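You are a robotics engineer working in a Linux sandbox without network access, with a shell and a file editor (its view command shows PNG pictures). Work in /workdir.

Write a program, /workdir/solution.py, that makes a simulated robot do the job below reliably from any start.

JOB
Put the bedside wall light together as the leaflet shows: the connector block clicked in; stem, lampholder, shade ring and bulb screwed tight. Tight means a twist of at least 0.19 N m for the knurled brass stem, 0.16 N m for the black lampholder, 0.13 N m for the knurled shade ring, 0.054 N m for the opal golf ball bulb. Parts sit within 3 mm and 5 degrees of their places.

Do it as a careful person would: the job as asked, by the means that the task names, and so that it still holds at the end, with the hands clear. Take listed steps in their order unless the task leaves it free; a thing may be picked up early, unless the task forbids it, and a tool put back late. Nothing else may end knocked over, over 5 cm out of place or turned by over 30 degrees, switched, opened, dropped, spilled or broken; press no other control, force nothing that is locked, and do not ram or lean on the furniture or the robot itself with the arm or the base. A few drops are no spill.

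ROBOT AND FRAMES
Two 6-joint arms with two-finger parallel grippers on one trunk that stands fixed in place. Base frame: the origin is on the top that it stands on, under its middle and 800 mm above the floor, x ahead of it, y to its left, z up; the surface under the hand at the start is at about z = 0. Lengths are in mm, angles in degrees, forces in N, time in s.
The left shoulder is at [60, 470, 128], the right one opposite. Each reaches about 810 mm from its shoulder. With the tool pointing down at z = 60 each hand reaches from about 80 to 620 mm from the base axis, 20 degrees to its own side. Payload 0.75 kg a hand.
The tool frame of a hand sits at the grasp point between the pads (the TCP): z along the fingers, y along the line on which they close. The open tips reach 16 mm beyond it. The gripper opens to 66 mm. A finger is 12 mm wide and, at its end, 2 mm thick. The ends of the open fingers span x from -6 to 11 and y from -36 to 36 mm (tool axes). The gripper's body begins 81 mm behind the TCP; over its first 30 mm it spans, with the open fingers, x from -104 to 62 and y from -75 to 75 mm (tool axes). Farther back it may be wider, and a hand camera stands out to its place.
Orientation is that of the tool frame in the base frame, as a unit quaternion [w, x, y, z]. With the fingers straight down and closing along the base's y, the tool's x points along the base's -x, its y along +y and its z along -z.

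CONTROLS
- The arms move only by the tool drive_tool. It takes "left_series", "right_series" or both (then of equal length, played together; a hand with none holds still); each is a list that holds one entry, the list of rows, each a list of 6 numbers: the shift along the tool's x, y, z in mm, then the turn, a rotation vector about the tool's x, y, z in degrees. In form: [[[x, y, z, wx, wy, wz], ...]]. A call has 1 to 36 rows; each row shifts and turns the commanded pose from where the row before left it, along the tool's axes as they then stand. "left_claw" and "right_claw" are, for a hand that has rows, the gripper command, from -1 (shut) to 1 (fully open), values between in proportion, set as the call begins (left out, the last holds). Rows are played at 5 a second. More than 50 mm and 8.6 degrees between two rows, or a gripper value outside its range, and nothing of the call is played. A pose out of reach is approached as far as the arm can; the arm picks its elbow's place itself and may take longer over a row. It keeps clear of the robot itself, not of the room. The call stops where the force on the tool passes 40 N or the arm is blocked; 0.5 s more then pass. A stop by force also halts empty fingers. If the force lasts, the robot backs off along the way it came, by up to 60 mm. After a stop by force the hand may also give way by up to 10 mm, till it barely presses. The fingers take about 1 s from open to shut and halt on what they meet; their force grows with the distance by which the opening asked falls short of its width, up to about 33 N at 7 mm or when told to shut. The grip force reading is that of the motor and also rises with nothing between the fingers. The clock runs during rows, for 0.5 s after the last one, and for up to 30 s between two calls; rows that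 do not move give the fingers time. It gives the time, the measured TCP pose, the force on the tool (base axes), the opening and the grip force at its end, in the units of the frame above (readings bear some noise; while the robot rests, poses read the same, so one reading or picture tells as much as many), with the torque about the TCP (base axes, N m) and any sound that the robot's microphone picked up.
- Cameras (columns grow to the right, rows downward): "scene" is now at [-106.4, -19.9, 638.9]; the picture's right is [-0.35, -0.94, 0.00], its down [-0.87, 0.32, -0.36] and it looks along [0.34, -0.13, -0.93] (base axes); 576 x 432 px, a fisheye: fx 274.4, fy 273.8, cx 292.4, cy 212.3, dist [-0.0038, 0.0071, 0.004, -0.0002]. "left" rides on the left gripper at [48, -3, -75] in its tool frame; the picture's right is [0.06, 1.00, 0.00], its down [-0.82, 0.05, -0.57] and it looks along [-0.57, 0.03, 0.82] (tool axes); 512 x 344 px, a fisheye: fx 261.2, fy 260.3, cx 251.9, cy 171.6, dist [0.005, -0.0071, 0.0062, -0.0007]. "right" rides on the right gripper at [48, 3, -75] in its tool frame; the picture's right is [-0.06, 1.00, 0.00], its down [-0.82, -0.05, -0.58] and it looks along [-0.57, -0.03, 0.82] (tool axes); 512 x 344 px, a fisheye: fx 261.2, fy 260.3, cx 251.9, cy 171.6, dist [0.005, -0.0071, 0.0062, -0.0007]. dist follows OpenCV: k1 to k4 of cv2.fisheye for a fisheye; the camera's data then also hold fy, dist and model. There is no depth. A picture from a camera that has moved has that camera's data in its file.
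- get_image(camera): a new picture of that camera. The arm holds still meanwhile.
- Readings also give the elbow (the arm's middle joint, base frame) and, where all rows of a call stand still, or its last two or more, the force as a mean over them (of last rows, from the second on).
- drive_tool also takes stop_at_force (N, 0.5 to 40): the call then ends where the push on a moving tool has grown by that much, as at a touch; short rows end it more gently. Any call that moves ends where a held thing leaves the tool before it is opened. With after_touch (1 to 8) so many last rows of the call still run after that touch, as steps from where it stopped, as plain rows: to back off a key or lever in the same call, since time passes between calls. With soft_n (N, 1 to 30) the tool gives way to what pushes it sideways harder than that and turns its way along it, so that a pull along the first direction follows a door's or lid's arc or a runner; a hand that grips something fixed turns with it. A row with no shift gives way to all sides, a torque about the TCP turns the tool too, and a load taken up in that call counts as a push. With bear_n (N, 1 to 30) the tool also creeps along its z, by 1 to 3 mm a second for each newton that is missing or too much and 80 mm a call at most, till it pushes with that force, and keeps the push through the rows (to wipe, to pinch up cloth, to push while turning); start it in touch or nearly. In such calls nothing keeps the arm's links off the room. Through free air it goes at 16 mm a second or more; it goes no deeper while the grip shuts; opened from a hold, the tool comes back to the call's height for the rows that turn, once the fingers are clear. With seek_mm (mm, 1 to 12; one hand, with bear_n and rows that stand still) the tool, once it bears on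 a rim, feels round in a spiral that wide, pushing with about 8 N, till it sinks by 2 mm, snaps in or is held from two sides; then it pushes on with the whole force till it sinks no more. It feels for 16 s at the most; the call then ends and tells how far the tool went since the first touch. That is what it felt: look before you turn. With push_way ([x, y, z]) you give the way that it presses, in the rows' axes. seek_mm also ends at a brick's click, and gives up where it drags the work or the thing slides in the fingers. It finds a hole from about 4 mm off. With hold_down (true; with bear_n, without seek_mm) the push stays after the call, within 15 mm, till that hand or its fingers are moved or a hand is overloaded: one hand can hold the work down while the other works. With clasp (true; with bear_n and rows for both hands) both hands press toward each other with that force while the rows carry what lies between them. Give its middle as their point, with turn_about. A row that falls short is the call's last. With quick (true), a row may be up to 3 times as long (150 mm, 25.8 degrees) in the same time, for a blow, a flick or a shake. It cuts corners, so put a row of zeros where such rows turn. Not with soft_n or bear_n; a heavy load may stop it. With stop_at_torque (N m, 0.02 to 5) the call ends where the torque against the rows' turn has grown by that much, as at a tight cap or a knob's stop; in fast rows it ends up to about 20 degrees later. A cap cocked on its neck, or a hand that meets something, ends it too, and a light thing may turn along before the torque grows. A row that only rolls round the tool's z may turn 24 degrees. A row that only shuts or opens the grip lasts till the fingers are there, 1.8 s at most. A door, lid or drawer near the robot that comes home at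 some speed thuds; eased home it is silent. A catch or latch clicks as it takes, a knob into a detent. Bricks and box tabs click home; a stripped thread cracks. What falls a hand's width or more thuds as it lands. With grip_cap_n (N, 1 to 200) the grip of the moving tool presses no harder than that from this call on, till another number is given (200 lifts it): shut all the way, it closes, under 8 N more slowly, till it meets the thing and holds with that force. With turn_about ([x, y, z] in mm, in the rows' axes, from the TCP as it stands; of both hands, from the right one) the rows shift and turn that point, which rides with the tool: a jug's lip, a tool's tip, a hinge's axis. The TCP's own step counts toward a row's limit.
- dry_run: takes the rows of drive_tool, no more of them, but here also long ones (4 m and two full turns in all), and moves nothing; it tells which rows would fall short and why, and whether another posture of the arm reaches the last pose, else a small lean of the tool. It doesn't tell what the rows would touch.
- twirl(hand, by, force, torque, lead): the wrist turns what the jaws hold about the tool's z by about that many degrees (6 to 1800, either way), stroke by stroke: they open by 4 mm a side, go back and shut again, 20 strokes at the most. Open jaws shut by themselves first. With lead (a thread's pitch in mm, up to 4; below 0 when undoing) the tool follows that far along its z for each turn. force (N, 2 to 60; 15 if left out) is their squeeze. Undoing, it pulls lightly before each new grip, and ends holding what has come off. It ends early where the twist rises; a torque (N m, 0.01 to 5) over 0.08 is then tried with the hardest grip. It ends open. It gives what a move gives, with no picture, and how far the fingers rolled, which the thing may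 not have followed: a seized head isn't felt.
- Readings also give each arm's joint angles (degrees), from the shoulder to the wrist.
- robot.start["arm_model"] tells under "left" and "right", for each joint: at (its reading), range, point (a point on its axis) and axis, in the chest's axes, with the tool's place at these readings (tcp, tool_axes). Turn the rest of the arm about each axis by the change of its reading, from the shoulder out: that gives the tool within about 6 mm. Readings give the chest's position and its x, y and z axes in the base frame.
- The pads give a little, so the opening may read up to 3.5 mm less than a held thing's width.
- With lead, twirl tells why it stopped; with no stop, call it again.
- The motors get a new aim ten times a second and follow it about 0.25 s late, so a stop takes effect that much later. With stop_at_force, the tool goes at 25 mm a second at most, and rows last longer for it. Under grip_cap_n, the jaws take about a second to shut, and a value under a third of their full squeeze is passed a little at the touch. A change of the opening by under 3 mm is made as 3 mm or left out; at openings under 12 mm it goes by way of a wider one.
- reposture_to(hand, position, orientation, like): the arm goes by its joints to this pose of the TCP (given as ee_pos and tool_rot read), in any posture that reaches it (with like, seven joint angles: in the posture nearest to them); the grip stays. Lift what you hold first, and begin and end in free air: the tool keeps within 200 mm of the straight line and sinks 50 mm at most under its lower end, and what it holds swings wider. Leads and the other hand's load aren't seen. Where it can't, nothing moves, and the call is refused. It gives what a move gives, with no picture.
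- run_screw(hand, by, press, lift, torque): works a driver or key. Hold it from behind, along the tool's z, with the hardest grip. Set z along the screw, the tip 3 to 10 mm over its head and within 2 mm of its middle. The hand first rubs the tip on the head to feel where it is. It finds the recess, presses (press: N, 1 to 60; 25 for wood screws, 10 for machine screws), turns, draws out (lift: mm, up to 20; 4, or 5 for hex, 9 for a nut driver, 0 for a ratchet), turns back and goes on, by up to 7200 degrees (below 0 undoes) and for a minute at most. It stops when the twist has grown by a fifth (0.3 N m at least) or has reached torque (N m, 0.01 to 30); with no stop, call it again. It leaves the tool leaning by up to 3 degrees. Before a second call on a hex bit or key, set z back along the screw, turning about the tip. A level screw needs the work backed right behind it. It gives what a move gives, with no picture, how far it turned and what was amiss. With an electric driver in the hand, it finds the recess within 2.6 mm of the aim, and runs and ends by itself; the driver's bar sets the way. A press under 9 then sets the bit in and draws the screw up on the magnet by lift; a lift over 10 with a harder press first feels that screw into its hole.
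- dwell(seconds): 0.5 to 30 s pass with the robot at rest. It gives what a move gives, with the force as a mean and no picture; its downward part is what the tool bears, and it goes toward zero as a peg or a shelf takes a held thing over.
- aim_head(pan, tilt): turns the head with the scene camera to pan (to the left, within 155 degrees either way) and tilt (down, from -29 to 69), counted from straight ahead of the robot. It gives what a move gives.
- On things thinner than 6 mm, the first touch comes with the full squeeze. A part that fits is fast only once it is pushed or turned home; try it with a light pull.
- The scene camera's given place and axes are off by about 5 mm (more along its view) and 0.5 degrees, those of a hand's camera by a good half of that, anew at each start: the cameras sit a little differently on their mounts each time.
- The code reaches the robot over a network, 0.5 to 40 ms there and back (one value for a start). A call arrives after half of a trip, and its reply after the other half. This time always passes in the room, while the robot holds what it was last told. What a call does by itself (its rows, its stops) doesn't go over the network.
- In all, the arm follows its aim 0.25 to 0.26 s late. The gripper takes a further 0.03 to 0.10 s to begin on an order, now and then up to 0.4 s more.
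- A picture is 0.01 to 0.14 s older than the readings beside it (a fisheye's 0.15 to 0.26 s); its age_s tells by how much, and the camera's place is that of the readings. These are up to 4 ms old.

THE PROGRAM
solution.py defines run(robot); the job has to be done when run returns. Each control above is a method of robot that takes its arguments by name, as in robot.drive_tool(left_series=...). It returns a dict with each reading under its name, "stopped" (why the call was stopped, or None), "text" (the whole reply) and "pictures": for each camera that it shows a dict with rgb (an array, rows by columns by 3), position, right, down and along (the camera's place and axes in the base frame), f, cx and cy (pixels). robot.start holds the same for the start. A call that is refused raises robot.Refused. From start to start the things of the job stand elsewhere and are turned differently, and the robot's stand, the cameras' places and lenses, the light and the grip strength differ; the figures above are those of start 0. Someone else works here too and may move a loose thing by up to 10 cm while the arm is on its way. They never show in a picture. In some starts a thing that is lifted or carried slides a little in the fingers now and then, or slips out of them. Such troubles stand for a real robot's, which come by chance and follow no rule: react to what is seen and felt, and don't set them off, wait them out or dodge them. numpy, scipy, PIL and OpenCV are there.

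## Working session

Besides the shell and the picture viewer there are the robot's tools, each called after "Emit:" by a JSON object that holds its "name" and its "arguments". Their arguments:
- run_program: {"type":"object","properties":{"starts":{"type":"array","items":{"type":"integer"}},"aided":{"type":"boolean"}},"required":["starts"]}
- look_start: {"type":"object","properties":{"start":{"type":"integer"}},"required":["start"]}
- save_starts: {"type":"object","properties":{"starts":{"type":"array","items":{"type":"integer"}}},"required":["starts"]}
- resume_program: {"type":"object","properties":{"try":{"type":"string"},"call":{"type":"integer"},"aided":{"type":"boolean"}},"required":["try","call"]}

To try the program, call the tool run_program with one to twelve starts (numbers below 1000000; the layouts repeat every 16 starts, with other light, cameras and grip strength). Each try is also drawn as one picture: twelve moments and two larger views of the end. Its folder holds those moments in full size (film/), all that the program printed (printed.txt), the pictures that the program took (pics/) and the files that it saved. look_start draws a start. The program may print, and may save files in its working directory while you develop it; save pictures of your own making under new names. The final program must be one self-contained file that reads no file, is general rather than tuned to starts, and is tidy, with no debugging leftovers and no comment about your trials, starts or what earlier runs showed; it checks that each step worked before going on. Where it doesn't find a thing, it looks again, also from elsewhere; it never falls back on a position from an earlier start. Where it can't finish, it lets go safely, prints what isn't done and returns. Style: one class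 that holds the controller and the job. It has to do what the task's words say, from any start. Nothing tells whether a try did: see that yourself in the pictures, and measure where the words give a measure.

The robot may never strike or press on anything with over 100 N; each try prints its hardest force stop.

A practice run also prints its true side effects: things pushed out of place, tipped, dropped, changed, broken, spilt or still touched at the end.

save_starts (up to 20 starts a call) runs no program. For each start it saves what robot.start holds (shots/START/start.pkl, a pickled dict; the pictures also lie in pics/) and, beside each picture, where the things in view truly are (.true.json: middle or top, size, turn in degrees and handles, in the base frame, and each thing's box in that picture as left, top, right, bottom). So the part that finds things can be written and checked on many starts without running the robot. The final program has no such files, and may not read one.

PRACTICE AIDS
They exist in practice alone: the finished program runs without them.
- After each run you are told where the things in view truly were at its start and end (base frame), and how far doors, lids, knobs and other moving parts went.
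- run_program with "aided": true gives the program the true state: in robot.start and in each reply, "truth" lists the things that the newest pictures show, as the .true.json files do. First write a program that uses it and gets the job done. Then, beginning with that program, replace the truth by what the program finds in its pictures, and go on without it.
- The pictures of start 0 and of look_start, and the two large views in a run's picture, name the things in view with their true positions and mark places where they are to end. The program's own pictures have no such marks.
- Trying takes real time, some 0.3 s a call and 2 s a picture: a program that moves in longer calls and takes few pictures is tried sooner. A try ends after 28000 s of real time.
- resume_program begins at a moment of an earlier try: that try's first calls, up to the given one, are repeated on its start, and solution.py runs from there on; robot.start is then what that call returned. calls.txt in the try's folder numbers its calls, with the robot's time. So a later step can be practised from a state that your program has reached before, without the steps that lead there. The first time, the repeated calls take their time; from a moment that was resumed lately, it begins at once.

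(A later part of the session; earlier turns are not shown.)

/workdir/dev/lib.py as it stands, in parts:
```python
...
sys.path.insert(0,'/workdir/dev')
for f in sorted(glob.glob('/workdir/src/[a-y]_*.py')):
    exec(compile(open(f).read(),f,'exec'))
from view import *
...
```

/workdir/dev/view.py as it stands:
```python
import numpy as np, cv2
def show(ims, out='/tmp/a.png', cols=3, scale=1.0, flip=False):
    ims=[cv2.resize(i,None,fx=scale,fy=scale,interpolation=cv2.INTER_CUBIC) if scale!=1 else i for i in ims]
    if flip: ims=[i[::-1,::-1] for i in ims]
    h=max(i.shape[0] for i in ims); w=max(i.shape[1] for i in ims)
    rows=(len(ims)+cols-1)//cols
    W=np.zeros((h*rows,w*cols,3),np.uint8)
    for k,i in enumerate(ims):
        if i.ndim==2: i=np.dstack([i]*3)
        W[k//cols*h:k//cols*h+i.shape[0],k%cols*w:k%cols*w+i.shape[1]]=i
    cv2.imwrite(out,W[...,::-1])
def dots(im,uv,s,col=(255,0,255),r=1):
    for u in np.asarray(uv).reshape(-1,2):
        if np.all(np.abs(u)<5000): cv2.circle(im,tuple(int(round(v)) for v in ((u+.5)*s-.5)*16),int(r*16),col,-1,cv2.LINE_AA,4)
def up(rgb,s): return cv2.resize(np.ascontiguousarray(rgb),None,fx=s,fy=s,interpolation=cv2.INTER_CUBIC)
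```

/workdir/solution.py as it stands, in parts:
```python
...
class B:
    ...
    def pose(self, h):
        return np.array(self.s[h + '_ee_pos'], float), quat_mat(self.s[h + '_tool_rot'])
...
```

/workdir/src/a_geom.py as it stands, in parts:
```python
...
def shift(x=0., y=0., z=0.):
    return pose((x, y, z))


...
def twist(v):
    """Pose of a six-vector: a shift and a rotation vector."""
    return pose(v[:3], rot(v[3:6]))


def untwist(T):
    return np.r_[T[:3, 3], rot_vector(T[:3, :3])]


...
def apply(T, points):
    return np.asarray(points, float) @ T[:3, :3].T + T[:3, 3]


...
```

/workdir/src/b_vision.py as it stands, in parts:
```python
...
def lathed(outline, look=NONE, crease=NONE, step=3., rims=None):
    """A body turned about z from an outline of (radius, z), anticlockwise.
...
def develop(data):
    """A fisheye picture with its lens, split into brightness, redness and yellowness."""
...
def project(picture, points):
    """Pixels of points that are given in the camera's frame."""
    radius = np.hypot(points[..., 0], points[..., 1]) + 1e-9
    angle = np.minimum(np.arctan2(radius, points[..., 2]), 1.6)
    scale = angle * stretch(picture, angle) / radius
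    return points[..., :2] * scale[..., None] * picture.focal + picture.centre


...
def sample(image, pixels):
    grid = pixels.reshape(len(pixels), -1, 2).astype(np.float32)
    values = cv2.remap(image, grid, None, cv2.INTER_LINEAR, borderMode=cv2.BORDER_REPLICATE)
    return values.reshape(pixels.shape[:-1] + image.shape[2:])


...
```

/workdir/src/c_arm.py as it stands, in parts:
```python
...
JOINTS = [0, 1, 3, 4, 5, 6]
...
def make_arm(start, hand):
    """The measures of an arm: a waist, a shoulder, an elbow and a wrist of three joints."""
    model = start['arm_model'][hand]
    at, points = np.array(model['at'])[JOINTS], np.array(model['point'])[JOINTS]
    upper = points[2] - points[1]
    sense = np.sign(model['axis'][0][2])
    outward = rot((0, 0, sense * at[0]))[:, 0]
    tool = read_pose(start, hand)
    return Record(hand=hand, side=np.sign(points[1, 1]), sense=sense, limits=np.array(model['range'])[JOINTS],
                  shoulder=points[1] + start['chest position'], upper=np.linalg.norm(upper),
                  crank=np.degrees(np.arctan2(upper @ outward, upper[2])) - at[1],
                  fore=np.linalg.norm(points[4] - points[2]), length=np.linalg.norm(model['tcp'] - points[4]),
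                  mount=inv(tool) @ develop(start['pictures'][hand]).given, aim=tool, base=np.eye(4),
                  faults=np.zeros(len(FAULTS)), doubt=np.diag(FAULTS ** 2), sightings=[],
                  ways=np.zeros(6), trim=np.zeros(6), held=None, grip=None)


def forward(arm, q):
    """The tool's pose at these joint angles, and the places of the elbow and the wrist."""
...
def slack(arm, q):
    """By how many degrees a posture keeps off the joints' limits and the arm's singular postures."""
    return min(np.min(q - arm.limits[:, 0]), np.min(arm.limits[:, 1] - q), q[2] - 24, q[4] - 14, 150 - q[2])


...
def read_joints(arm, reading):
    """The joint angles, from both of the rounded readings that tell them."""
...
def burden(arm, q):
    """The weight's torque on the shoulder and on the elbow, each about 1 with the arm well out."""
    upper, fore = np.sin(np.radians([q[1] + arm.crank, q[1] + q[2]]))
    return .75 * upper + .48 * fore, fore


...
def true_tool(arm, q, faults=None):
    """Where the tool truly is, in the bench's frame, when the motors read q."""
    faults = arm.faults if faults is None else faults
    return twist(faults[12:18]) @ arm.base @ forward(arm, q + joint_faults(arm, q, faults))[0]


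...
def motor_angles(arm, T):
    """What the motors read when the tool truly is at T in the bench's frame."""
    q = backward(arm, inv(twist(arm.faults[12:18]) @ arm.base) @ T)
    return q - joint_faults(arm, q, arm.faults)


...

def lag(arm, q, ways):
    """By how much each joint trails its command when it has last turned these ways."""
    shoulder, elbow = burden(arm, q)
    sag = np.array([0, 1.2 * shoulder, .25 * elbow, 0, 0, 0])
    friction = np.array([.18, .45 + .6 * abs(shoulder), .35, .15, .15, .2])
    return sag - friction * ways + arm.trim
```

```bash
cd /workdir && cat dev/e3.py dev/ba2.py | head -60; python3 - <<'E'
import pickle
st=pickle.load(open('/workdir/shots/0/start.pkl','rb'))
print(st.keys()); print(st['pictures']['left'].keys()); print(st['text'][:1500])
E
```

```text
def run(robot):
    np.set_printoptions(suppress=True, linewidth=200)
    b = C(robot); b.rep = lambda *a: None
    b.go('right', [230, -330, 200], DOWN)
    out = []
    h = 'left'; K = b.K[h]
    def qq():
        q0 = np.array(b.s[h + '_joint angles'])[J]; p, R = b.pose(h); p0, R0 = K.fk(q0); Jm = K.jac(q0)
        w = np.r_[[1 / .1] * 3, [1 / .05] * 3]
        A = np.vstack([Jm * w[:, None], np.eye(6) / .04])
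        return q0 + np.linalg.lstsq(A, np.r_[np.r_[p - p0, Rot.from_matrix(R @ R0.T).as_rotvec(degrees=True)] * w, np.zeros(6)], rcond=None)[0]
    def rec(tag):
        out.append((tag, b.s['time'], qq(), b.qc(h), b.s[h + '_wrist_force'], b.s[h + '_moment']))
    for tgt in ([260, -10, 120], [250, 200, 100]):
        b.go(h, [tgt[0], tgt[1], 200], DOWN); b.go(h, tgt, DOWN); rec('go')
        for i in range(3):
            b.upd(robot.dwell(seconds=2.)); rec('dwell')
        qc = b.qc(h); step = np.array([.08, .3, .15, .1, .1, .1])
        for sg, n in ((1, 8), (-1, 22), (1, 22), (-1, 6)):
            for i in range(n):
                qc = qc + sg * step
                b.go(h, *K.fk(qc), still=1); rec('step')
            for i in range(2):
                b.upd(robot.dwell(seconds=3.)); rec('dwell')
    pickle.dump(out, open('log.pkl', 'wb'))
exec(open('/workdir/dev/lib.py').read())
def bench(d):
    a,b,zt,zp,rn,zn,fil,r0,zs,pa,pb,ya,yb,cw,cz=d
    return [Block((-pa,-pb,12),(pa,pb,zt),OAK,fillet=fil),Block((-a,-b,zt-.5),(a,b,zp),STEEL,step=3),
            Lathed([(0,zp),(r0,zp),(r0,zs),(rn,zs+.5),(rn,zn),(0,zn)],BRASS,step=2),Block((-140,-360,0),(140,360,12),MAT,step=10)]
prev=pickle.load(open('/tmp/ba1.pkl','rb')); W=shift(260,-10,0); items=[]; meta=[]
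for run in ('004_start0','004_start6'):
    D=pickle.load(open(f'/workdir/runs/{run}/log.pkl','rb'))
    hid={}
    for h in ('left','right'):
        A=np.array([e['pic']['rgb'] for e in D['log'] if e['cam']==h]).mean(3)
        hid[h]=cv2.dilate((np.percentile(A,80,axis=0)<60).astype(np.uint8),np.ones((7,7),np.uint8))
    for e,C in zip(D['log'],prev[run]):
        pic=Picture(e['pic']); pic.hidden=hid[e['cam']]; items.append([pic,inv(C)@W,()]); meta.append((run,e['cam'],e['s'],pic.given))
d=fit_dims(bench,np.array([23.3,54.8,30,32,4.9,67,3.1,4.2,50,45,80,0,0,0,0])+np.random.rand(15)*.1,items,iters=8)
pickle.dump([m+(W@inv(i[1]),) for m,i in zip(meta,items)],open('/tmp/ba2.pkl','wb'))
# rectified mosaics of the plate
ims=[]
g=np.stack(np.meshgrid(np.arange(60,-10,-.125),np.arange(25,-25,-.125)),-1)
for z in (32,34.5,37):
    acc=[]
    for pic,T,_ in items:
        P=np.dstack([g[...,1],g[...,0],0*g[...,0]+z]); uv=pic.project(apply(T,P))
        v=Picture.sample(pic.tones[...,0].copy(),uv); v=v-cv2.GaussianBlur(v,(0,0),20); v[~pic.shows(uv)]=np.nan; acc.append(np.abs(v))
    ims.append(np.clip(np.nanmean(acc,0)*1500,0,255).astype(np.uint8))
show(ims,cols=3)
dict_keys(['stopped', 'text', 'time', 'left_ee_pos', 'left_tool_rot', 'left_wrist_force', 'left_moment', 'left_opening', 'left_grasp_force', 'left_joint angles', 'left_elbow', 'right_ee_pos', 'right_tool_rot', 'right_wrist_force', 'right_moment', 'right_opening', 'right_grasp_force', 'right_joint angles', 'right_elbow', 'chest position', 'chest axes', 'head pan, tilt', 'pictures', 'arm_model'])
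dict_keys(['position', 'right', 'down', 'along', 'f', 'cx', 'cy', 'fy', 'dist', 'model', 'age_s', 'rgb'])
time: 0.0
left_ee_pos: [289.6, 15.8, 226.5]
left_tool_rot: [-0.003, 0.001, 1.0, 0.006]
left_wrist_force: [-0.8, 0.4, -1.2]
left_moment: [-0.02, -0.04, -0.01]
left_opening: 66.0
left_grasp_force: 0.2
left_joint angles: [63.1, 36.4, 0.0, 35.7, 0.1, 108.7, 63.0]
left_elbow: [162.0, 268.0, 333.9]
right_ee_pos: [365.6, -277.5, 229.1]
right_tool_rot: [-0.004, 0.0, 1.0, -0.002]
right_wrist_force: [0.4, -0.3, 0.1]
right_moment: [-0.02, -0.01, -0.01]
right_opening: 66.0
right_grasp_force: 0.1
right_joint angles: [32.2, 0.7, 0.0, 89.1, 0.0, 90.8, 32.1]
right_elbow: [113.1, -436.0, 426.9]
chest position: [-0.0, -0.1, 128.1]
chest axes: [[1.0, -0.0002, 0.0], [0.0002, 1.0, 0.0], [0.0, 0.0, 1.0]]
head pan, tilt: [-20.4, 68.8]
```

```bash
cd /workdir && cat > src/d_shapes.py <<'E'


# ------------------------------------------------------------------- bench

# The bench's frame has its origin on the table under the middle of the pattress.
MAT_TOP, PLATE_TOP, NIPPLE_TOP = 12., 32.1, 67.5
BOARD = box((-140, -360, 0), (140, 360, MAT_TOP), MAT, step=10)
PATTRESS = box((-45.5, -80.5, MAT_TOP), (45.5, 80.5, 32), OAK, fillet=6.5)
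PLATE = box((-23.5, -54.9, 31.5), (23.5, 54.9, PLATE_TOP), STEEL, step=3)
NIPPLE = lathed([(0, 32), (4.3, 32), (4.3, 51), (4.75, 51.5), (4.75, NIPPLE_TOP), (0, NIPPLE_TOP)], BRASS, step=2)
BENCH = [BOARD, PATTRESS, PLATE, NIPPLE]
DOWN = np.diag([-1., 1., -1.])
E
cat > src/m_motion.py <<'E'


class Fitter:
    """Puts the wall light together."""

    def __init__(self, robot):
        self.robot = robot
        self.arms = [make_arm(robot.start, hand) for hand in ('left', 'right')]
        self.note(robot.start)

    # -------------------------------------------------------------- motion

    def note(self, reply):
        self.reply = reply
        for arm in self.arms:
            arm.q = read_joints(arm, reply)
            arm.opening, arm.squeeze = reply[arm.hand + '_opening'], reply[arm.hand + '_grasp_force']
            arm.force = np.array(reply[arm.hand + '_wrist_force'])
        return reply

    def send(self, arm, commands, opening=None, **options):
        """Plays commands for the joints as rows for the tool; tells whether all were played."""
        for first in range(0, len(commands), 36):
            aims = [forward(arm, q)[0] for q in [arm.command] + commands[first:first + 36]]
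            call = {arm.hand + '_series': [[untwist(inv(a) @ b).tolist() for a, b in zip(aims, aims[1:])]]}
            if opening is not None:
                call[arm.hand + '_claw'] = float(np.clip(opening / 33 - 1, -1, 1))
            self.note(self.robot.drive_tool(**call, **options))
            if self.reply['stopped']:
                arm.command = arm.q.copy()
                return False
            arm.command = commands[first:first + 36][-1]
        return True

    def follow(self, arm, path, speed=1., still=1, **options):
        """Leads the joints along a path of angles, commanding each ahead by its lag."""
        ways, here, commands = play_of(arm, arm.q, arm.command), arm.q, []
        for q in paced(arm, [arm.q] + list(path), speed):
            ways = np.clip(ways + (q - here) / .04, -1, 1)
            last, ahead, here = (commands or [arm.command])[-1], q - lag(arm, q, ways), q
            commands += paced(arm, [last, ahead], 1.55, ease=False)
        done = self.send(arm, commands + commands[-1:] * still, **options)
        if done:
            ways = np.where(np.abs(ways) == 1, ways, play_of(arm, arm.q, arm.command))
            arm.command = arm.command + .7 * (arm.q - lag(arm, arm.q, ways) - arm.command)
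        return done
E
python3 - <<'E'
import re
s=open('/workdir/src/c_arm.py').read()
s=s[:s.index('def lag(')]
s=s.replace("aim=tool, base=np.eye(4),","base=np.eye(4),").replace("ways=np.zeros(6), trim=np.zeros(6), held=None, grip=None)","command=np.array(start[hand + '_joint angles'])[JOINTS], held=None, grip=None)")
s+='''def lag(arm, q, ways):
    """By how much each joint trails its command when it has last turned these ways."""
    shoulder, elbow = burden(arm, q)
    sag = np.array([0, 1.2 * shoulder, .25 * elbow, 0, 0, 0])
    friction = np.array([.18, .45 + .6 * abs(shoulder), .35, .15, .15, .2])
    return sag - friction * ways


def play_of(arm, q, command):
    """How hard each joint is pulled against its friction, from -1 to 1."""
    rest = lag(arm, q, 0)
    return np.clip((q - command - rest) / (lag(arm, q, 1) - rest), -1, 1)


def paced(arm, path, speed, ease=True):
    """Joint angles for each row along a path; at speed 1 a row is 30 mm or 5.4 degrees long."""
    fine = [path[0]]
    for a, b in zip(path, path[1:]):
        fine += list(np.linspace(a, b, int(np.abs(b - a).max() / 2) + 2)[1:])
    tools = [forward(arm, q)[0] for q in fine]
    steps = np.array([untwist(inv(a) @ b) for a, b in zip(tools, tools[1:])])
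    lengths = np.max([np.linalg.norm(steps[:, :3], axis=1) / 30, np.linalg.norm(steps[:, 3:], axis=1) / 5.4,
                      np.abs(np.diff(fine, axis=0)).max(1) / 7], axis=0)
    run = np.r_[0, np.cumsum(lengths / speed + 1e-9)]
    rows = np.ones(int(run[-1]) + 1)
    if ease and run[-1] > .3:
        rows = np.r_[.4, np.ones(int(run[-1])), .5, .2]
    at = np.cumsum(rows) / rows.sum() * run[-1]
    return list(np.array([np.interp(at, run, column) for column in np.transpose(fine)]).T)


def line(arm, a, b):
    """Joint angles along the straight way between two true poses of the tool."""
    change = untwist(inv(a) @ b)
    count = int(max(np.linalg.norm(change[:3]) / 12, np.linalg.norm(change[3:]) / 5)) + 1
    return [motor_angles(arm, a @ twist(change * (i + 1) / count)) for i in range(count)]
'''
open('/workdir/src/c_arm.py','w').write(s)
s=open('/workdir/dev/lib.py').read()
s=s.replace("""for f in sorted(glob.glob('/workdir/src/[a-y]_*.py')):
    exec(compile(open(f).read(),f,'exec'))""","""open('/tmp/all.py','w').write(''.join(open(f).read() for f in sorted(glob.glob('/workdir/src/[a-y]_*.py'))))
exec(compile(open('/tmp/all.py').read(),'/tmp/all.py','exec'))""")
open('/workdir/dev/lib.py','w').write(s)
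E
cat > dev/devbase.py <<'E'


import pickle, time
np.set_printoptions(precision=2, suppress=True, linewidth=200)
class Spy:
    def __init__(s, robot):
        s.r = robot; s.start = robot.start; s.Refused = robot.Refused; s.calls = []; s.truth = {}; s.see(robot.start)
    def see(s, r):
        t = r.get('truth') or []
        for x in (t['things'] if isinstance(t, dict) else t): s.truth[x['name']] = x
    def __getattr__(s, name):
        def call(**k):
            r = getattr(s.r, name)(**k); s.see(r)
            s.calls.append((name, k, {a: b for a, b in r.items() if a != 'pictures'}))
            return r
        return call
    def true(s, word):
        return [v for k, v in s.truth.items() if k.endswith(word)][0]
def tool_at(p, yaw=0., tilt=0., toward=0.):
    """yaw about vertical, then the hand leans by tilt toward heading `toward`."""
    return pose(p, rot(tilt * np.array([-np.sin(np.radians(toward)), np.cos(np.radians(toward)), 0])) @ rot((0, 0, yaw)) @ DOWN)
E
cat > dev/x1.py <<'E'
def run(robot):
    spy = Spy(robot); f = Fitter(spy); L, R = f.arms; out = []; pics = []
    P = np.array(spy.true('pattress')['centre']) * (1, 1, 0)
    for a in f.arms: a.base = shift(*-P)
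    def go(a, T, tag='go', **k):
        q0, c0 = a.q.copy(), a.command.copy(); path = line(a, true_tool(a, a.q), T)
        f.follow(a, path, **k); out.append((tag, a.hand, q0, c0, path[-1], a.q.copy(), a.command.copy(), a.force))
    def look(a, tag):
        r = spy.get_image(camera=a.hand); pics.append(dict(tag=tag, hand=a.hand, data=r['pictures'][a.hand], q=[x.q.copy() for x in f.arms], opening=[x.opening for x in f.arms], truth=dict(spy.truth)))
    def opening(a, o): f.send(a, [a.command] * 5, opening=o)
    go(R, tool_at((-40, -290, 200))); go(L, tool_at((-40, 150, 200)))
    go(L, tool_at((-60, 60, 130)))
    for n in (1, 3):
        for i in range(10):
            f.send(L, [L.command] * n); out.append(('zero%d' % n, 'left', L.q, L.command, L.q, L.q.copy(), L.command.copy(), L.force))
    rng = np.random.default_rng(1)
    for i in range(6):
        T = tool_at((rng.uniform(-80, 30), rng.uniform(30, 200), rng.uniform(100, 150)), rng.uniform(-40, 40))
        go(L, shift(z=40) @ T); go(L, T, 'down')
        for k in range(5): go(L, T, 'fix')
    go(L, tool_at((40, 60, 190), 0, 15, 180))
    for o in (66, 56, 45, 34, 24, 12, 0): opening(L, o); look(L, 'fingers')
    opening(L, 66)
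    go(L, tool_at((-60, 90, 150), 0))
    go(R, tool_at((-60, -110, 130), 90, 45, -90))
    for o in (66, 25):
        opening(L, o)
        for yaw in (0, 45, 90, -45, -90):
            go(L, tool_at((-60, 90, 120), yaw)); look(R, 'gripper')
    go(L, tool_at((-60, 90, 150), 0))
    pickle.dump(dict(out=out, pics=pics, start=robot.start, P=P), open('log.pkl', 'wb'))
E
cat > b.sh <<'E'
#!/bin/bash
# b.sh exp.py -> builds solution.py with the dev helpers and an experiment
cd /workdir; cat src/[a-y]_*.py dev/devbase.py "$@" > solution.py; python3 -m py_compile solution.py
E
chmod +x b.sh; ./b.sh dev/x1.py
cat > /tmp/l.py <<'E'
exec(open('/workdir/dev/lib.py').read()); exec(open('/workdir/dev/devbase.py').read())
st=pickle.load(open('shots/0/start.pkl','rb'))
for h in('left','right'):
  a=make_arm(st,h); a.base=shift(-260,10,0)
  for T in ([tool_at((-60,-110,130),90,45,-90),tool_at((-40,-290,200))] if h=='right' else [tool_at((40,60,190),0,15,180),tool_at((-60,90,120),90),tool_at((-60,90,120),-90)]):
    q=motor_angles(a,T); print(h,q,slack(a,q), apply(T,[48,0,-75]), (T@a.mount)[:3,2])
E
python3 /tmp/l.py
```

```text
left [ 65.85  20.36  70.72 -13.77  82.87  66.84] 43.12829506094397 [-25.78  60.   250.02] [ 0.77  0.03 -0.64]
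left [ 70.25  13.31  93.46  -0.    73.23 160.25] 14.751509425177858 [-60.  42. 195.] [-0.03  0.57 -0.82]
left [ 70.25  13.31  93.46  -0.    73.23 -19.75] 52.7666277072709 [-60. 138. 195.] [ 0.03 -0.57 -0.82]
right [ 56.17 -11.34 134.2   55.03  28.71 -76.78] 14.713087423621658 [ -60.   -196.97  149.09] [ 0.03  0.98 -0.17]
right [ 46.75 -23.55 118.76   0.    84.79  46.75] 31.24028266656724 [ -88. -290.  275.] [ 0.57 -0.03 -0.82]
```

Emit:
{"name": "run_program", "arguments": {"starts": [0], "aided": true}}

```text
start 0: the program ran to its end; ended at 145 s after 106 calls; force stops 0; side effects: none; picture: runs/006_start0/film.png
truly, at the start (base frame, mm): brass wall light cover middle [245.0, 200.0, 25.0], turned -90.0 degrees; brass lampholder cup middle [325.0, 123.0, 20.0], turned -23.0 degrees; enamel dish shade middle [305.0, -205.0, 25.0], turned -90.0 degrees; lever connector block middle [151.0, 187.0, 19.0], turned -117.0 degrees; knurled brass stem middle [154.0, 0.0, 25.0], turned -1.0 degrees; black lampholder middle [361.0, 205.0, 31.0], turned 139.0 degrees; knurled shade ring middle [261.0, -323.0, 19.0], turned -8.0 degrees; opal golf ball bulb middle [370.0, -323.0, 30.0], turned 170.0 degrees; arbor press ram middle [475.0, -330.0, 190.0], slid to -0.0 (shut 0.0, open 40.0); fluted dowel middle [475.0, -330.0, 82.0], slid to 0.0 (shut 0.0, open 25.0); arbor press lever middle [525.0, -378.0, 308.0], turned to -0.0 degrees (shut 0.0, open 100.0); oak wall light pattress middle [260.0, -10.0, 40.0], turned -90.0 degrees; dowel joint block middle [475.0, -330.0, 50.0], turned -90.0 degrees; wall kit board middle [260.0, -10.0, 14.0], turned -90.0 degrees; bedside wall light leaflet middle [524.0, 12.0, 133.0], turned -90.0 degrees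; glue gun switch middle [250.0, -620.0, 149.0], turned to -8.0 degrees (shut -8.0, open 8.0)
truly, at the end (base frame, mm): brass wall light cover middle [245.0, 200.0, 25.0], turned -90.0 degrees; brass lampholder cup middle [325.0, 123.0, 20.0], turned -23.0 degrees; enamel dish shade middle [305.0, -205.0, 25.0], turned -90.0 degrees; lever connector block middle [151.0, 187.0, 19.0], turned -117.0 degrees; knurled brass stem middle [154.0, 0.0, 25.0], turned -1.0 degrees; black lampholder middle [361.0, 205.0, 31.0], turned 139.0 degrees; knurled shade ring middle [261.0, -323.0, 19.0], turned -8.0 degrees; opal golf ball bulb middle [370.0, -323.0, 30.0], turned 170.0 degrees; oak wall light pattress middle [260.0, -10.0, 40.0], turned -90.0 degrees; wall kit board middle [260.0, -10.0, 14.0], turned -90.0 degrees; bedside wall light leaflet middle [524.0, 12.0, 133.0], turned -90.0 degrees; fluted dowel middle [475.0, -330.0, 82.0], slid to 0.0 (shut 0.0, open 25.0); arbor press ram middle [475.0, -330.0, 190.0], slid to -0.0 (shut 0.0, open 40.0); dowel joint block middle [475.0, -330.0, 50.0], turned -90.0 degrees; drill driver chuck middle [337.0, 410.0, 208.0], turned to -0.0 degrees (shut 0.0, open 360.0); drill driver trigger middle [432.0, 410.0, 160.0], slid to -0.0 (shut 0.0, open 8.0)
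truly, parts that move: arbor press ram slides from 0 (shut) to 40 (open) mm: -0 at the start, -0 to -0 on the way, -0 at the end; fluted dowel slides from 0 (shut) to 25 (open) mm: 0 at the start, 0 to 0 on the way, 0 at the end; arbor press lever turns from 0 (shut) to 100 (open) degrees: -0 at the start, -0 to -0 on the way, -0 at the end; glue gun switch turns from -8 (shut) to 8 (open) degrees: -8 at the start, -8 to -8 on the way, -8 at the end; glue gun trigger slides from 0 (shut) to 12 (open) mm: -0 at the start, -0 to -0 on the way, -0 at the end; drill driver trigger slides from 0 (shut) to 8 (open) mm: -0 at the start, -0 to -0 on the way, -0 at the end; drill driver battery release button slides from 0 (shut) to 4 (open) mm: -0 at the start, -0 to -0 on the way, -0 at the end; drill driver chuck turns from 0 (shut) to 360 (open) degrees: -0 at the start, -0 to -0 on the way, -0 at the end
```

```bash
cd /workdir && cat > /tmp/l.py <<'E'
exec(open('/workdir/dev/lib.py').read())
D=pickle.load(open('runs/006_start0/log.pkl','rb')); A={h:make_arm(D['start'],h) for h in('left','right')}
for tag,h,q0,c0,qt,q,c,F in D['out'][:52]:
    a=A[h]; e=forward(a,q)[0][:3,3]-forward(a,qt)[0][:3,3]
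    print('%5s'%tag,h[0],'dq',q-qt,'dp',e.round(1),'q-c',q-c)
show([p['data']['rgb'] for p in D['pics'] if p['tag']=='fingers'],flip=True,cols=4,scale=.8)
show([(255*(p['data']['rgb']/255.)**.6).astype(np.uint8) for p in D['pics'] if p['tag']=='gripper'],out='/tmp/b.png',flip=True,cols=3)
E
python3 /tmp/l.py
```

```text
   go r dq [ 0.26 -0.14 -0.32 -0.27 -0.09  0.26] dp [0.9 1.1 2.2] q-c [-0.1   0.98 -0.2  -0.13  0.12 -0.12]
   go l dq [ 0.04 -1.2   0.4  -0.12 -0.14  0.  ] dp [-1.   2.5  5.5] q-c [-0.17  1.23  0.02  0.11  0.11 -0.2 ]
   go l dq [ 0.01 -0.03 -0.63 -0.1   0.31  0.29] dp [ 0.8 -1.6  3.4] q-c [-0.18  0.04  0.41 -0.18  0.24 -0.11]
zero1 l dq [0. 0. 0. 0. 0. 0.] dp [0. 0. 0.] q-c [-0.17  0.06  0.37 -0.17  0.23 -0.11]
zero1 l dq [0. 0. 0. 0. 0. 0.] dp [0. 0. 0.] q-c [-0.19  0.1   0.31 -0.11  0.24 -0.12]
zero1 l dq [0. 0. 0. 0. 0. 0.] dp [0. 0. 0.] q-c [-0.19  0.08  0.33 -0.11  0.19 -0.12]
zero1 l dq [0. 0. 0. 0. 0. 0.] dp [0. 0. 0.] q-c [-0.18  0.07  0.3  -0.11  0.18 -0.12]
zero1 l dq [0. 0. 0. 0. 0. 0.] dp [0. 0. 0.] q-c [-0.18  0.06  0.29 -0.09  0.16 -0.12]
zero1 l dq [0. 0. 0. 0. 0. 0.] dp [0. 0. 0.] q-c [-0.16  0.1   0.24 -0.09  0.18 -0.12]
zero1 l dq [0. 0. 0. 0. 0. 0.] dp [0. 0. 0.] q-c [-0.16  0.1   0.23 -0.09  0.17 -0.12]
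zero1 l dq [0. 0. 0. 0. 0. 0.] dp [0. 0. 0.] q-c [-0.16  0.11  0.22 -0.09  0.16 -0.11]
zero1 l dq [0. 0. 0. 0. 0. 0.] dp [0. 0. 0.] q-c [-0.15  0.09  0.22 -0.13  0.16 -0.04]
zero1 l dq [0. 0. 0. 0. 0. 0.] dp [0. 0. 0.] q-c [-0.15  0.12  0.19 -0.13  0.17 -0.04]
zero3 l dq [0. 0. 0. 0. 0. 0.] dp [0. 0. 0.] q-c [-0.14  0.13  0.17 -0.13  0.16 -0.04]
zero3 l dq [0. 0. 0. 0. 0. 0.] dp [0. 0. 0.] q-c [-0.15  0.16  0.13 -0.08  0.16 -0.05]
zero3 l dq [0. 0. 0. 0. 0. 0.] dp [0. 0. 0.] q-c [-0.12  0.17  0.12 -0.11  0.16 -0.07]
zero3 l dq [0. 0. 0. 0. 0. 0.] dp [0. 0. 0.] q-c [-0.11  0.2   0.11 -0.11  0.13 -0.07]
zero3 l dq [0. 0. 0. 0. 0. 0.] dp [0. 0. 0.] q-c [-0.11  0.22  0.1  -0.11  0.12 -0.07]
zero3 l dq [0. 0. 0. 0. 0. 0.] dp [0. 0. 0.] q-c [-0.1   0.24  0.08 -0.11  0.13 -0.07]
zero3 l dq [0. 0. 0. 0. 0. 0.] dp [0. 0. 0.] q-c [-0.09  0.26  0.07 -0.1   0.12 -0.07]
zero3 l dq [0. 0. 0. 0. 0. 0.] dp [0. 0. 0.] q-c [-0.09  0.26  0.09 -0.1   0.06 -0.07]
zero3 l dq [0. 0. 0. 0. 0. 0.] dp [0. 0. 0.] q-c [-0.09  0.28  0.05 -0.1   0.09 -0.07]
zero3 l dq [0. 0. 0. 0. 0. 0.] dp [0. 0. 0.] q-c [-0.09  0.3   0.05 -0.1   0.08 -0.06]
   go l dq [-0.07 -0.1   0.4   0.21 -0.73 -0.14] dp [ 0.  -0.6 -1.4] q-c [ 0.16  1.47  0.01 -0.09 -0.28 -0.24]
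 down l dq [-0.   -0.09 -0.16 -0.04 -0.13  0.14] dp [ 0.8 -1.1  1.3] q-c [-0.14 -0.12 -0.17  0.14  0.11 -0.16]
  fix l dq [ 0.02 -0.01 -0.03  0.16 -0.13 -0.33] dp [-0.2 -0.8  0.2] q-c [-0.15 -0.1  -0.13  0.15 -0.19  0.1 ]
  fix l dq [ 0.06 -0.04  0.04 -0.19 -0.03  0.39] dp [0.2 0.2 0. ] q-c [-0.02 -0.1  -0.11  0.09 -0.16 -0.08]
  fix l dq [-0.04  0.16  0.04  0.48  0.27 -0.53] dp [-1.7  0.4 -1.1] q-c [ 0.17 -0.04  0.24 -0.01 -0.07  0.04]
  fix l dq [-0.05  0.21 -0.16 -0.12  0.09 -0.15] dp [ 0.8 -0.1 -0.5] q-c [-0.08  1.58  0.53  0.11  0.18 -0.24]
  fix l dq [-0.04  0.03 -0.05 -0.02 -0.07  0.16] dp [ 0.5 -0.3  0. ] q-c [-0.19  1.53 -0.14 -0.16  0.13 -0.15]
   go l dq [ 0.1  -0.29  0.23  0.09 -0.01 -0.01] dp [-1.4  0.7  0.9] q-c [-0.15 -0.09  0.67 -0.06 -0.15  0.2 ]
 down l dq [-0.   -0.25  0.2  -0.24 -0.07 -0.02] dp [0.5 1.  0.7] q-c [ 0.18 -0.07 -0.05  0.08  0.13  0.12]
  fix l dq [-0.05  0.23 -0.33 -0.03  0.22 -0.02] dp [ 0.8 -0.6  0. ] q-c [ 0.12  0.07  0.49 -0.16  0.09 -0.02]
  fix l dq [-0.06  0.23 -0.08  0.08  0.17 -0.03] dp [ 0.1  0.2 -1.2] q-c [-0.17  1.88 -0.13 -0.13  0.2  -0.15]
  fix l dq [-0.01  0.21 -0.08  0.    0.16 -0.01] dp [ 0.   0.2 -1.1] q-c [-0.18  1.87 -0.13  0.15  0.2  -0.2 ]
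  fix l dq [-0.02 -0.12  0.24 -0.04 -0.25  0.06] dp [ 0.2  0.4 -0.4] q-c [-0.19  1.77 -0.03  0.14  0.08 -0.18]
  fix l dq [ 0.09 -0.13  0.11 -0.03  0.02 -0.01] dp [-0.7  0.3  0.4] q-c [-0.15 -0.04  0.62 -0.04 -0.15  0.09]
   go l dq [ 0.09 -0.11 -0.3   0.02  0.07  0.16] dp [-0.5 -0.9  2.4] q-c [-0.15  0.07  0.51 -0.14 -0.13 -0.15]
 down l dq [-0.24 -0.01 -0.35  0.2   0.53 -0.16] dp [1.1 0.9 1.9] q-c [ 0.11  0.1  -0.21  0.14  0.31  0.15]
  fix l dq [ 0.07  0.18  0.42 -0.11 -0.5   0.22] dp [-0.1 -0.1 -3.7] q-c [-0.16  0.16  0.02  0.12 -0.   -0.13]
  fix l dq [ 0.1   0.01 -0.03 -0.03  0.02 -0.19] dp [-0.6 -0.3  0.1] q-c [ 0.2   2.12  0.59 -0.16 -0.15  0.14]
  fix l dq [-0.02 -0.05 -0.17  0.09  0.41 -0.09] dp [-0.4  0.7  1.3] q-c [ 0.17  2.1   0.13 -0.12  0.2  -0.23]
  fix l dq [-0.06 -0.03  0.22  0.07 -0.11  0.25] dp [ 0.1  0.6 -0.9] q-c [ 0.02  0.76 -0.04  0.17  0.12 -0.13]
  fix l dq [-0.05 -0.03  0.21  0.06 -0.12  0.11] dp [ 0.   0.5 -0.9] q-c [-0.2   0.1   0.66  0.17 -0.19  0.23]
   go l dq [-0.01 -0.12  0.04 -0.18 -0.14 -0.32] dp [0.7 0.1 0.6] q-c [ 0.18  1.52 -0.1   0.1   0.11  0.1 ]
 down l dq [-0.26 -0.29  0.28  0.07 -0.3  -0.14] dp [1.1 0.9 0.4] q-c [-0.14 -0.16 -0.03 -0.13  0.06 -0.24]
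  fix l dq [-0.11  0.15 -0.07  0.08 -0.07 -0.02] dp [ 0.6 -0.4 -0.6] q-c [-0.21 -0.03  0.56  0.17 -0.17 -0.21]
  fix l dq [ 0.12  0.17 -0.11 -0.13  0.22  0.34] dp [-0.4  0.  -0.5] q-c [-0.14  1.63 -0.14  0.11 -0.08 -0.1 ]
  fix l dq [-0.01 -0.13  0.15  0.09 -0.15  0.07] dp [-0.4  0.1  0. ] q-c [ 0.18  1.54 -0.07 -0.12  0.11  0.22]
  fix l dq [-0.04 -0.05  0.03 -0.   -0.09 -0.45] dp [ 0.3 -0.   0.2] q-c [ 0.11 -0.09  0.59  0.15 -0.18  0.06]
  fix l dq [-0.05 -0.01 -0.04  0.01 -0.08 -0.04] dp [ 0.5 -0.3  0.3] q-c [-0.11 -0.08  0.57  0.15 -0.17 -0.21]
   go l dq [ 0.17  0.06 -0.35 -0.11  0.32  0.19] dp [-0.6 -0.8  1.4] q-c [-0.13  0.01  0.49  0.12 -0.05  0.26]
```

View /tmp/a.png

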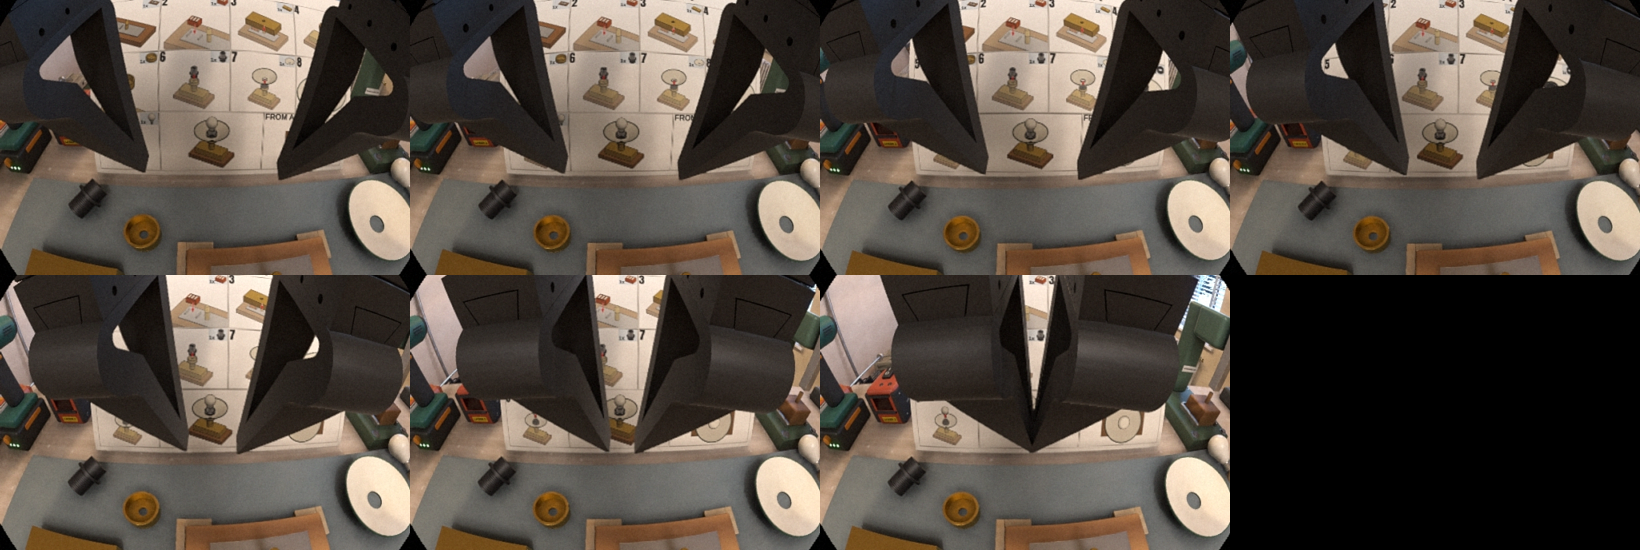

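View /tmp/b.png

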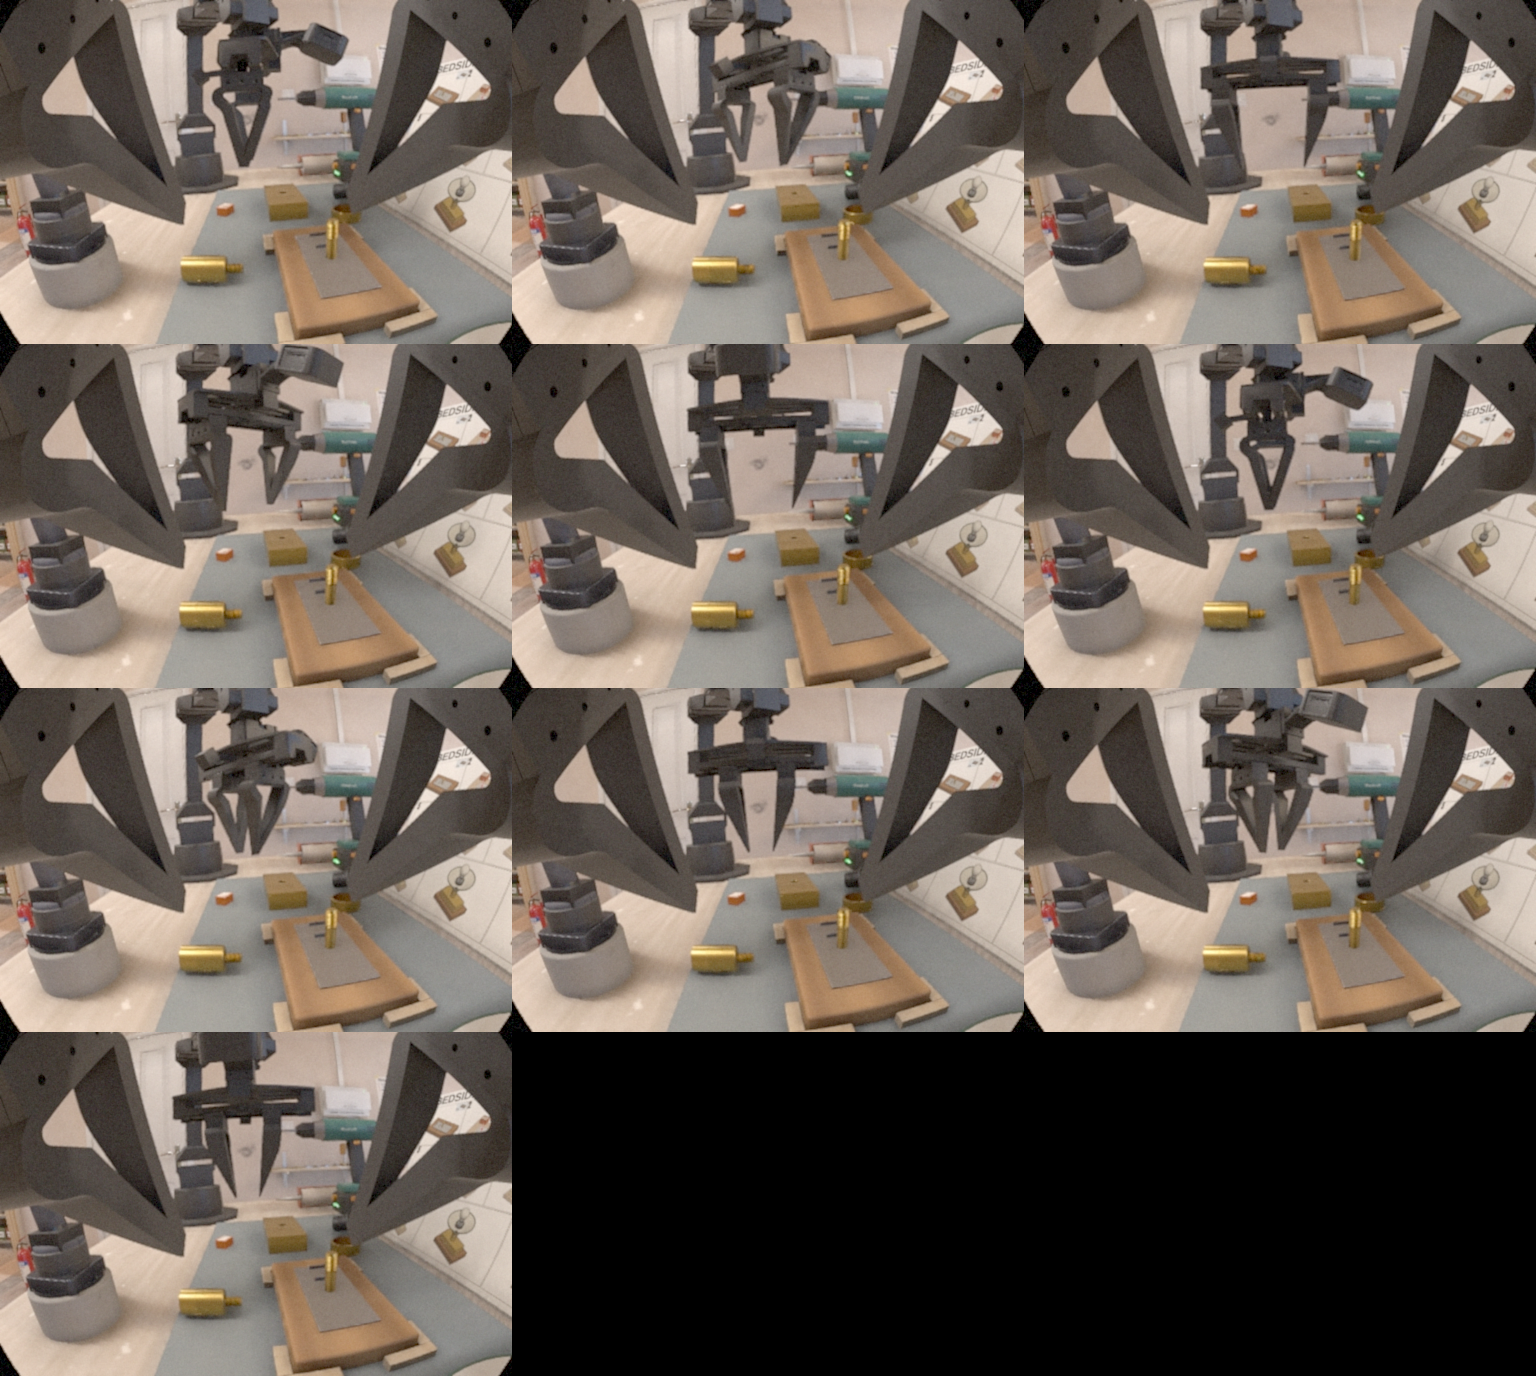

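```bash
cd /workdir && cat > /tmp/l.py <<'E'
exec(open('/workdir/dev/lib.py').read())
D=pickle.load(open('runs/006_start0/log.pkl','rb')); A=[make_arm(D['start'],h) for h in('left','right')]
G=[p for p in D['pics'] if p['tag']=='gripper']
ims=[]
for k,ax in ((0,0),(2,1),(7,1)):
    p=G[k]; pic=develop(p['data']); T=inv(pic.given)@forward(A[0],p['q'][0])[0]
    s=3; u,z=np.meshgrid(np.arange(-115,115,1/s),np.arange(-230,35,1/s)); P=np.zeros(u.shape+(3,)); P[...,ax]=u; P[...,2]=z
    im=(255*(sample(pic.rgb,project(pic,apply(T,P)))/255)**.6).astype(np.uint8).copy()
    for g in range(-100,101,20): cv2.line(im,((g+115)*s,0),((g+115)*s,2000),(255,255,0) if g==0 else (0,160,255),1); cv2.putText(im,str(g),((g+115)*s,12),0,.4,(255,0,0))
    for g in range(-220,21,20): cv2.line(im,(0,(g+230)*s),(2000,(g+230)*s),(255,255,0) if g==0 else (0,160,255),1); cv2.putText(im,str(g),(0,(g+230)*s),0,.4,(255,0,0))
    ims.append(im); print(inv(T)[:3,3],p['opening'])
show(ims,cols=3,scale=.85)
print([p['opening'][0] for p in D['pics'] if p['tag']=='fingers'])
E
python3 /tmp/l.py
```

```text
[   1.02 -287.34  -28.28] [66.0, 66.0]
[287.18  -1.34 -35.1 ] [66.0, 66.0]
[285.32  -2.11 -28.23] [24.8, 66.0]
[66.0, 56.1, 45.0, 34.1, 23.9, 12.1, 0.0]
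```

View /tmp/a.png

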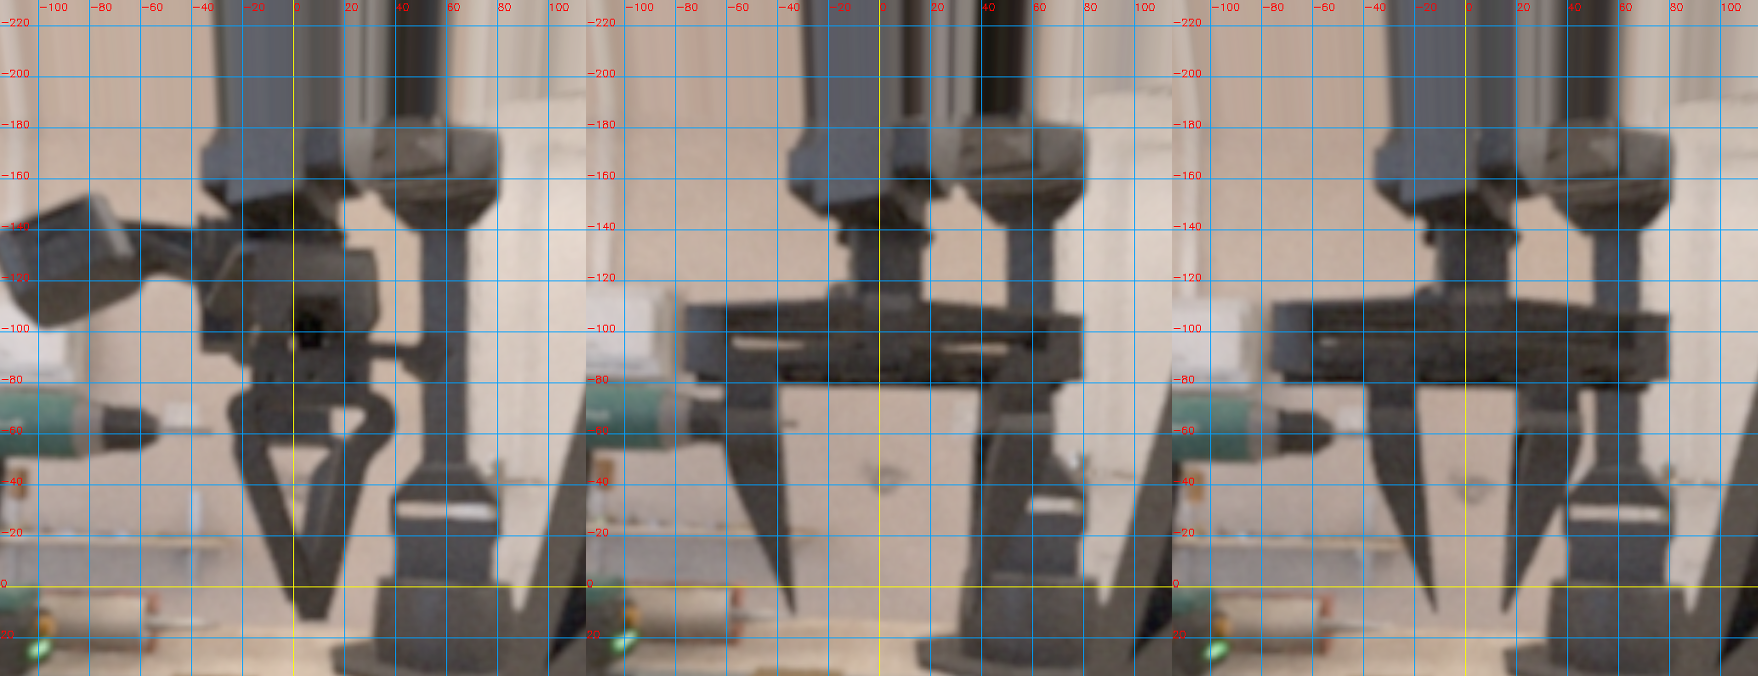

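```bash
cd /workdir && cat > /tmp/l.py <<'E'
exec(open('/workdir/dev/lib.py').read())
from scipy.optimize import minimize
D=pickle.load(open('runs/006_start0/log.pkl','rb')); A=[make_arm(D['start'],h) for h in('left','right')]
G=[p for p in D['pics'] if p['tag']=='fingers']; pics=[develop(p['data']) for p in G]
def mask(pic,mount,o,S,s=1):
    m=np.zeros(tuple(pic.size[::-1]*s),np.uint8); z=np.arange(16,-90,-3.)
    sec=np.array([np.interp(-z,-S[:,0],S[:,k]) for k in (1,2,3,4)]).T
    for side in(-1,1):
        P=np.array([[(x,side*(o/2+y),zz) for x in (a,b) for y in np.linspace(c,d,4)] for zz,(a,b,c,d) in zip(z,sec)])
        uv=(project(pic,apply(inv(mount),P))+.5)*s-.5
        for i in range(len(z)-1): cv2.fillConvexPoly(m,cv2.convexHull(np.rint(uv[i:i+2].reshape(-1,2)*8).astype(np.int32)),1,8,3)
    return m
dark=[(p.rgb.mean(2)<62) for p in pics]
hole=[cv2.morphologyEx(d.astype(np.uint8),cv2.MORPH_CLOSE,np.ones((3,3))) for d in dark]
S0=np.array([[16,-5,5,0,2],[-20,-15,15,2,13],[-50,-25,25,4,21],[-62,-28,28,4.5,22],[-72,-25,25,5,22],[-80,-17,17,5,22],[-95,-17,17,5,22.]])
ims=[]
for p,g in zip(pics,G):
    m=mask(p,A[0].mount,g['opening'][0],S0); im=p.rgb.astype(np.uint8).copy()
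    cv2.drawContours(im,cv2.findContours(m,1,1)[0],-1,(0,255,0),1); ims.append(im)
show([ims[i] for i in (0,2,4,6)],cols=2,flip=True,scale=1.6)
E
python3 /tmp/l.py
```

```text
(no output)
```

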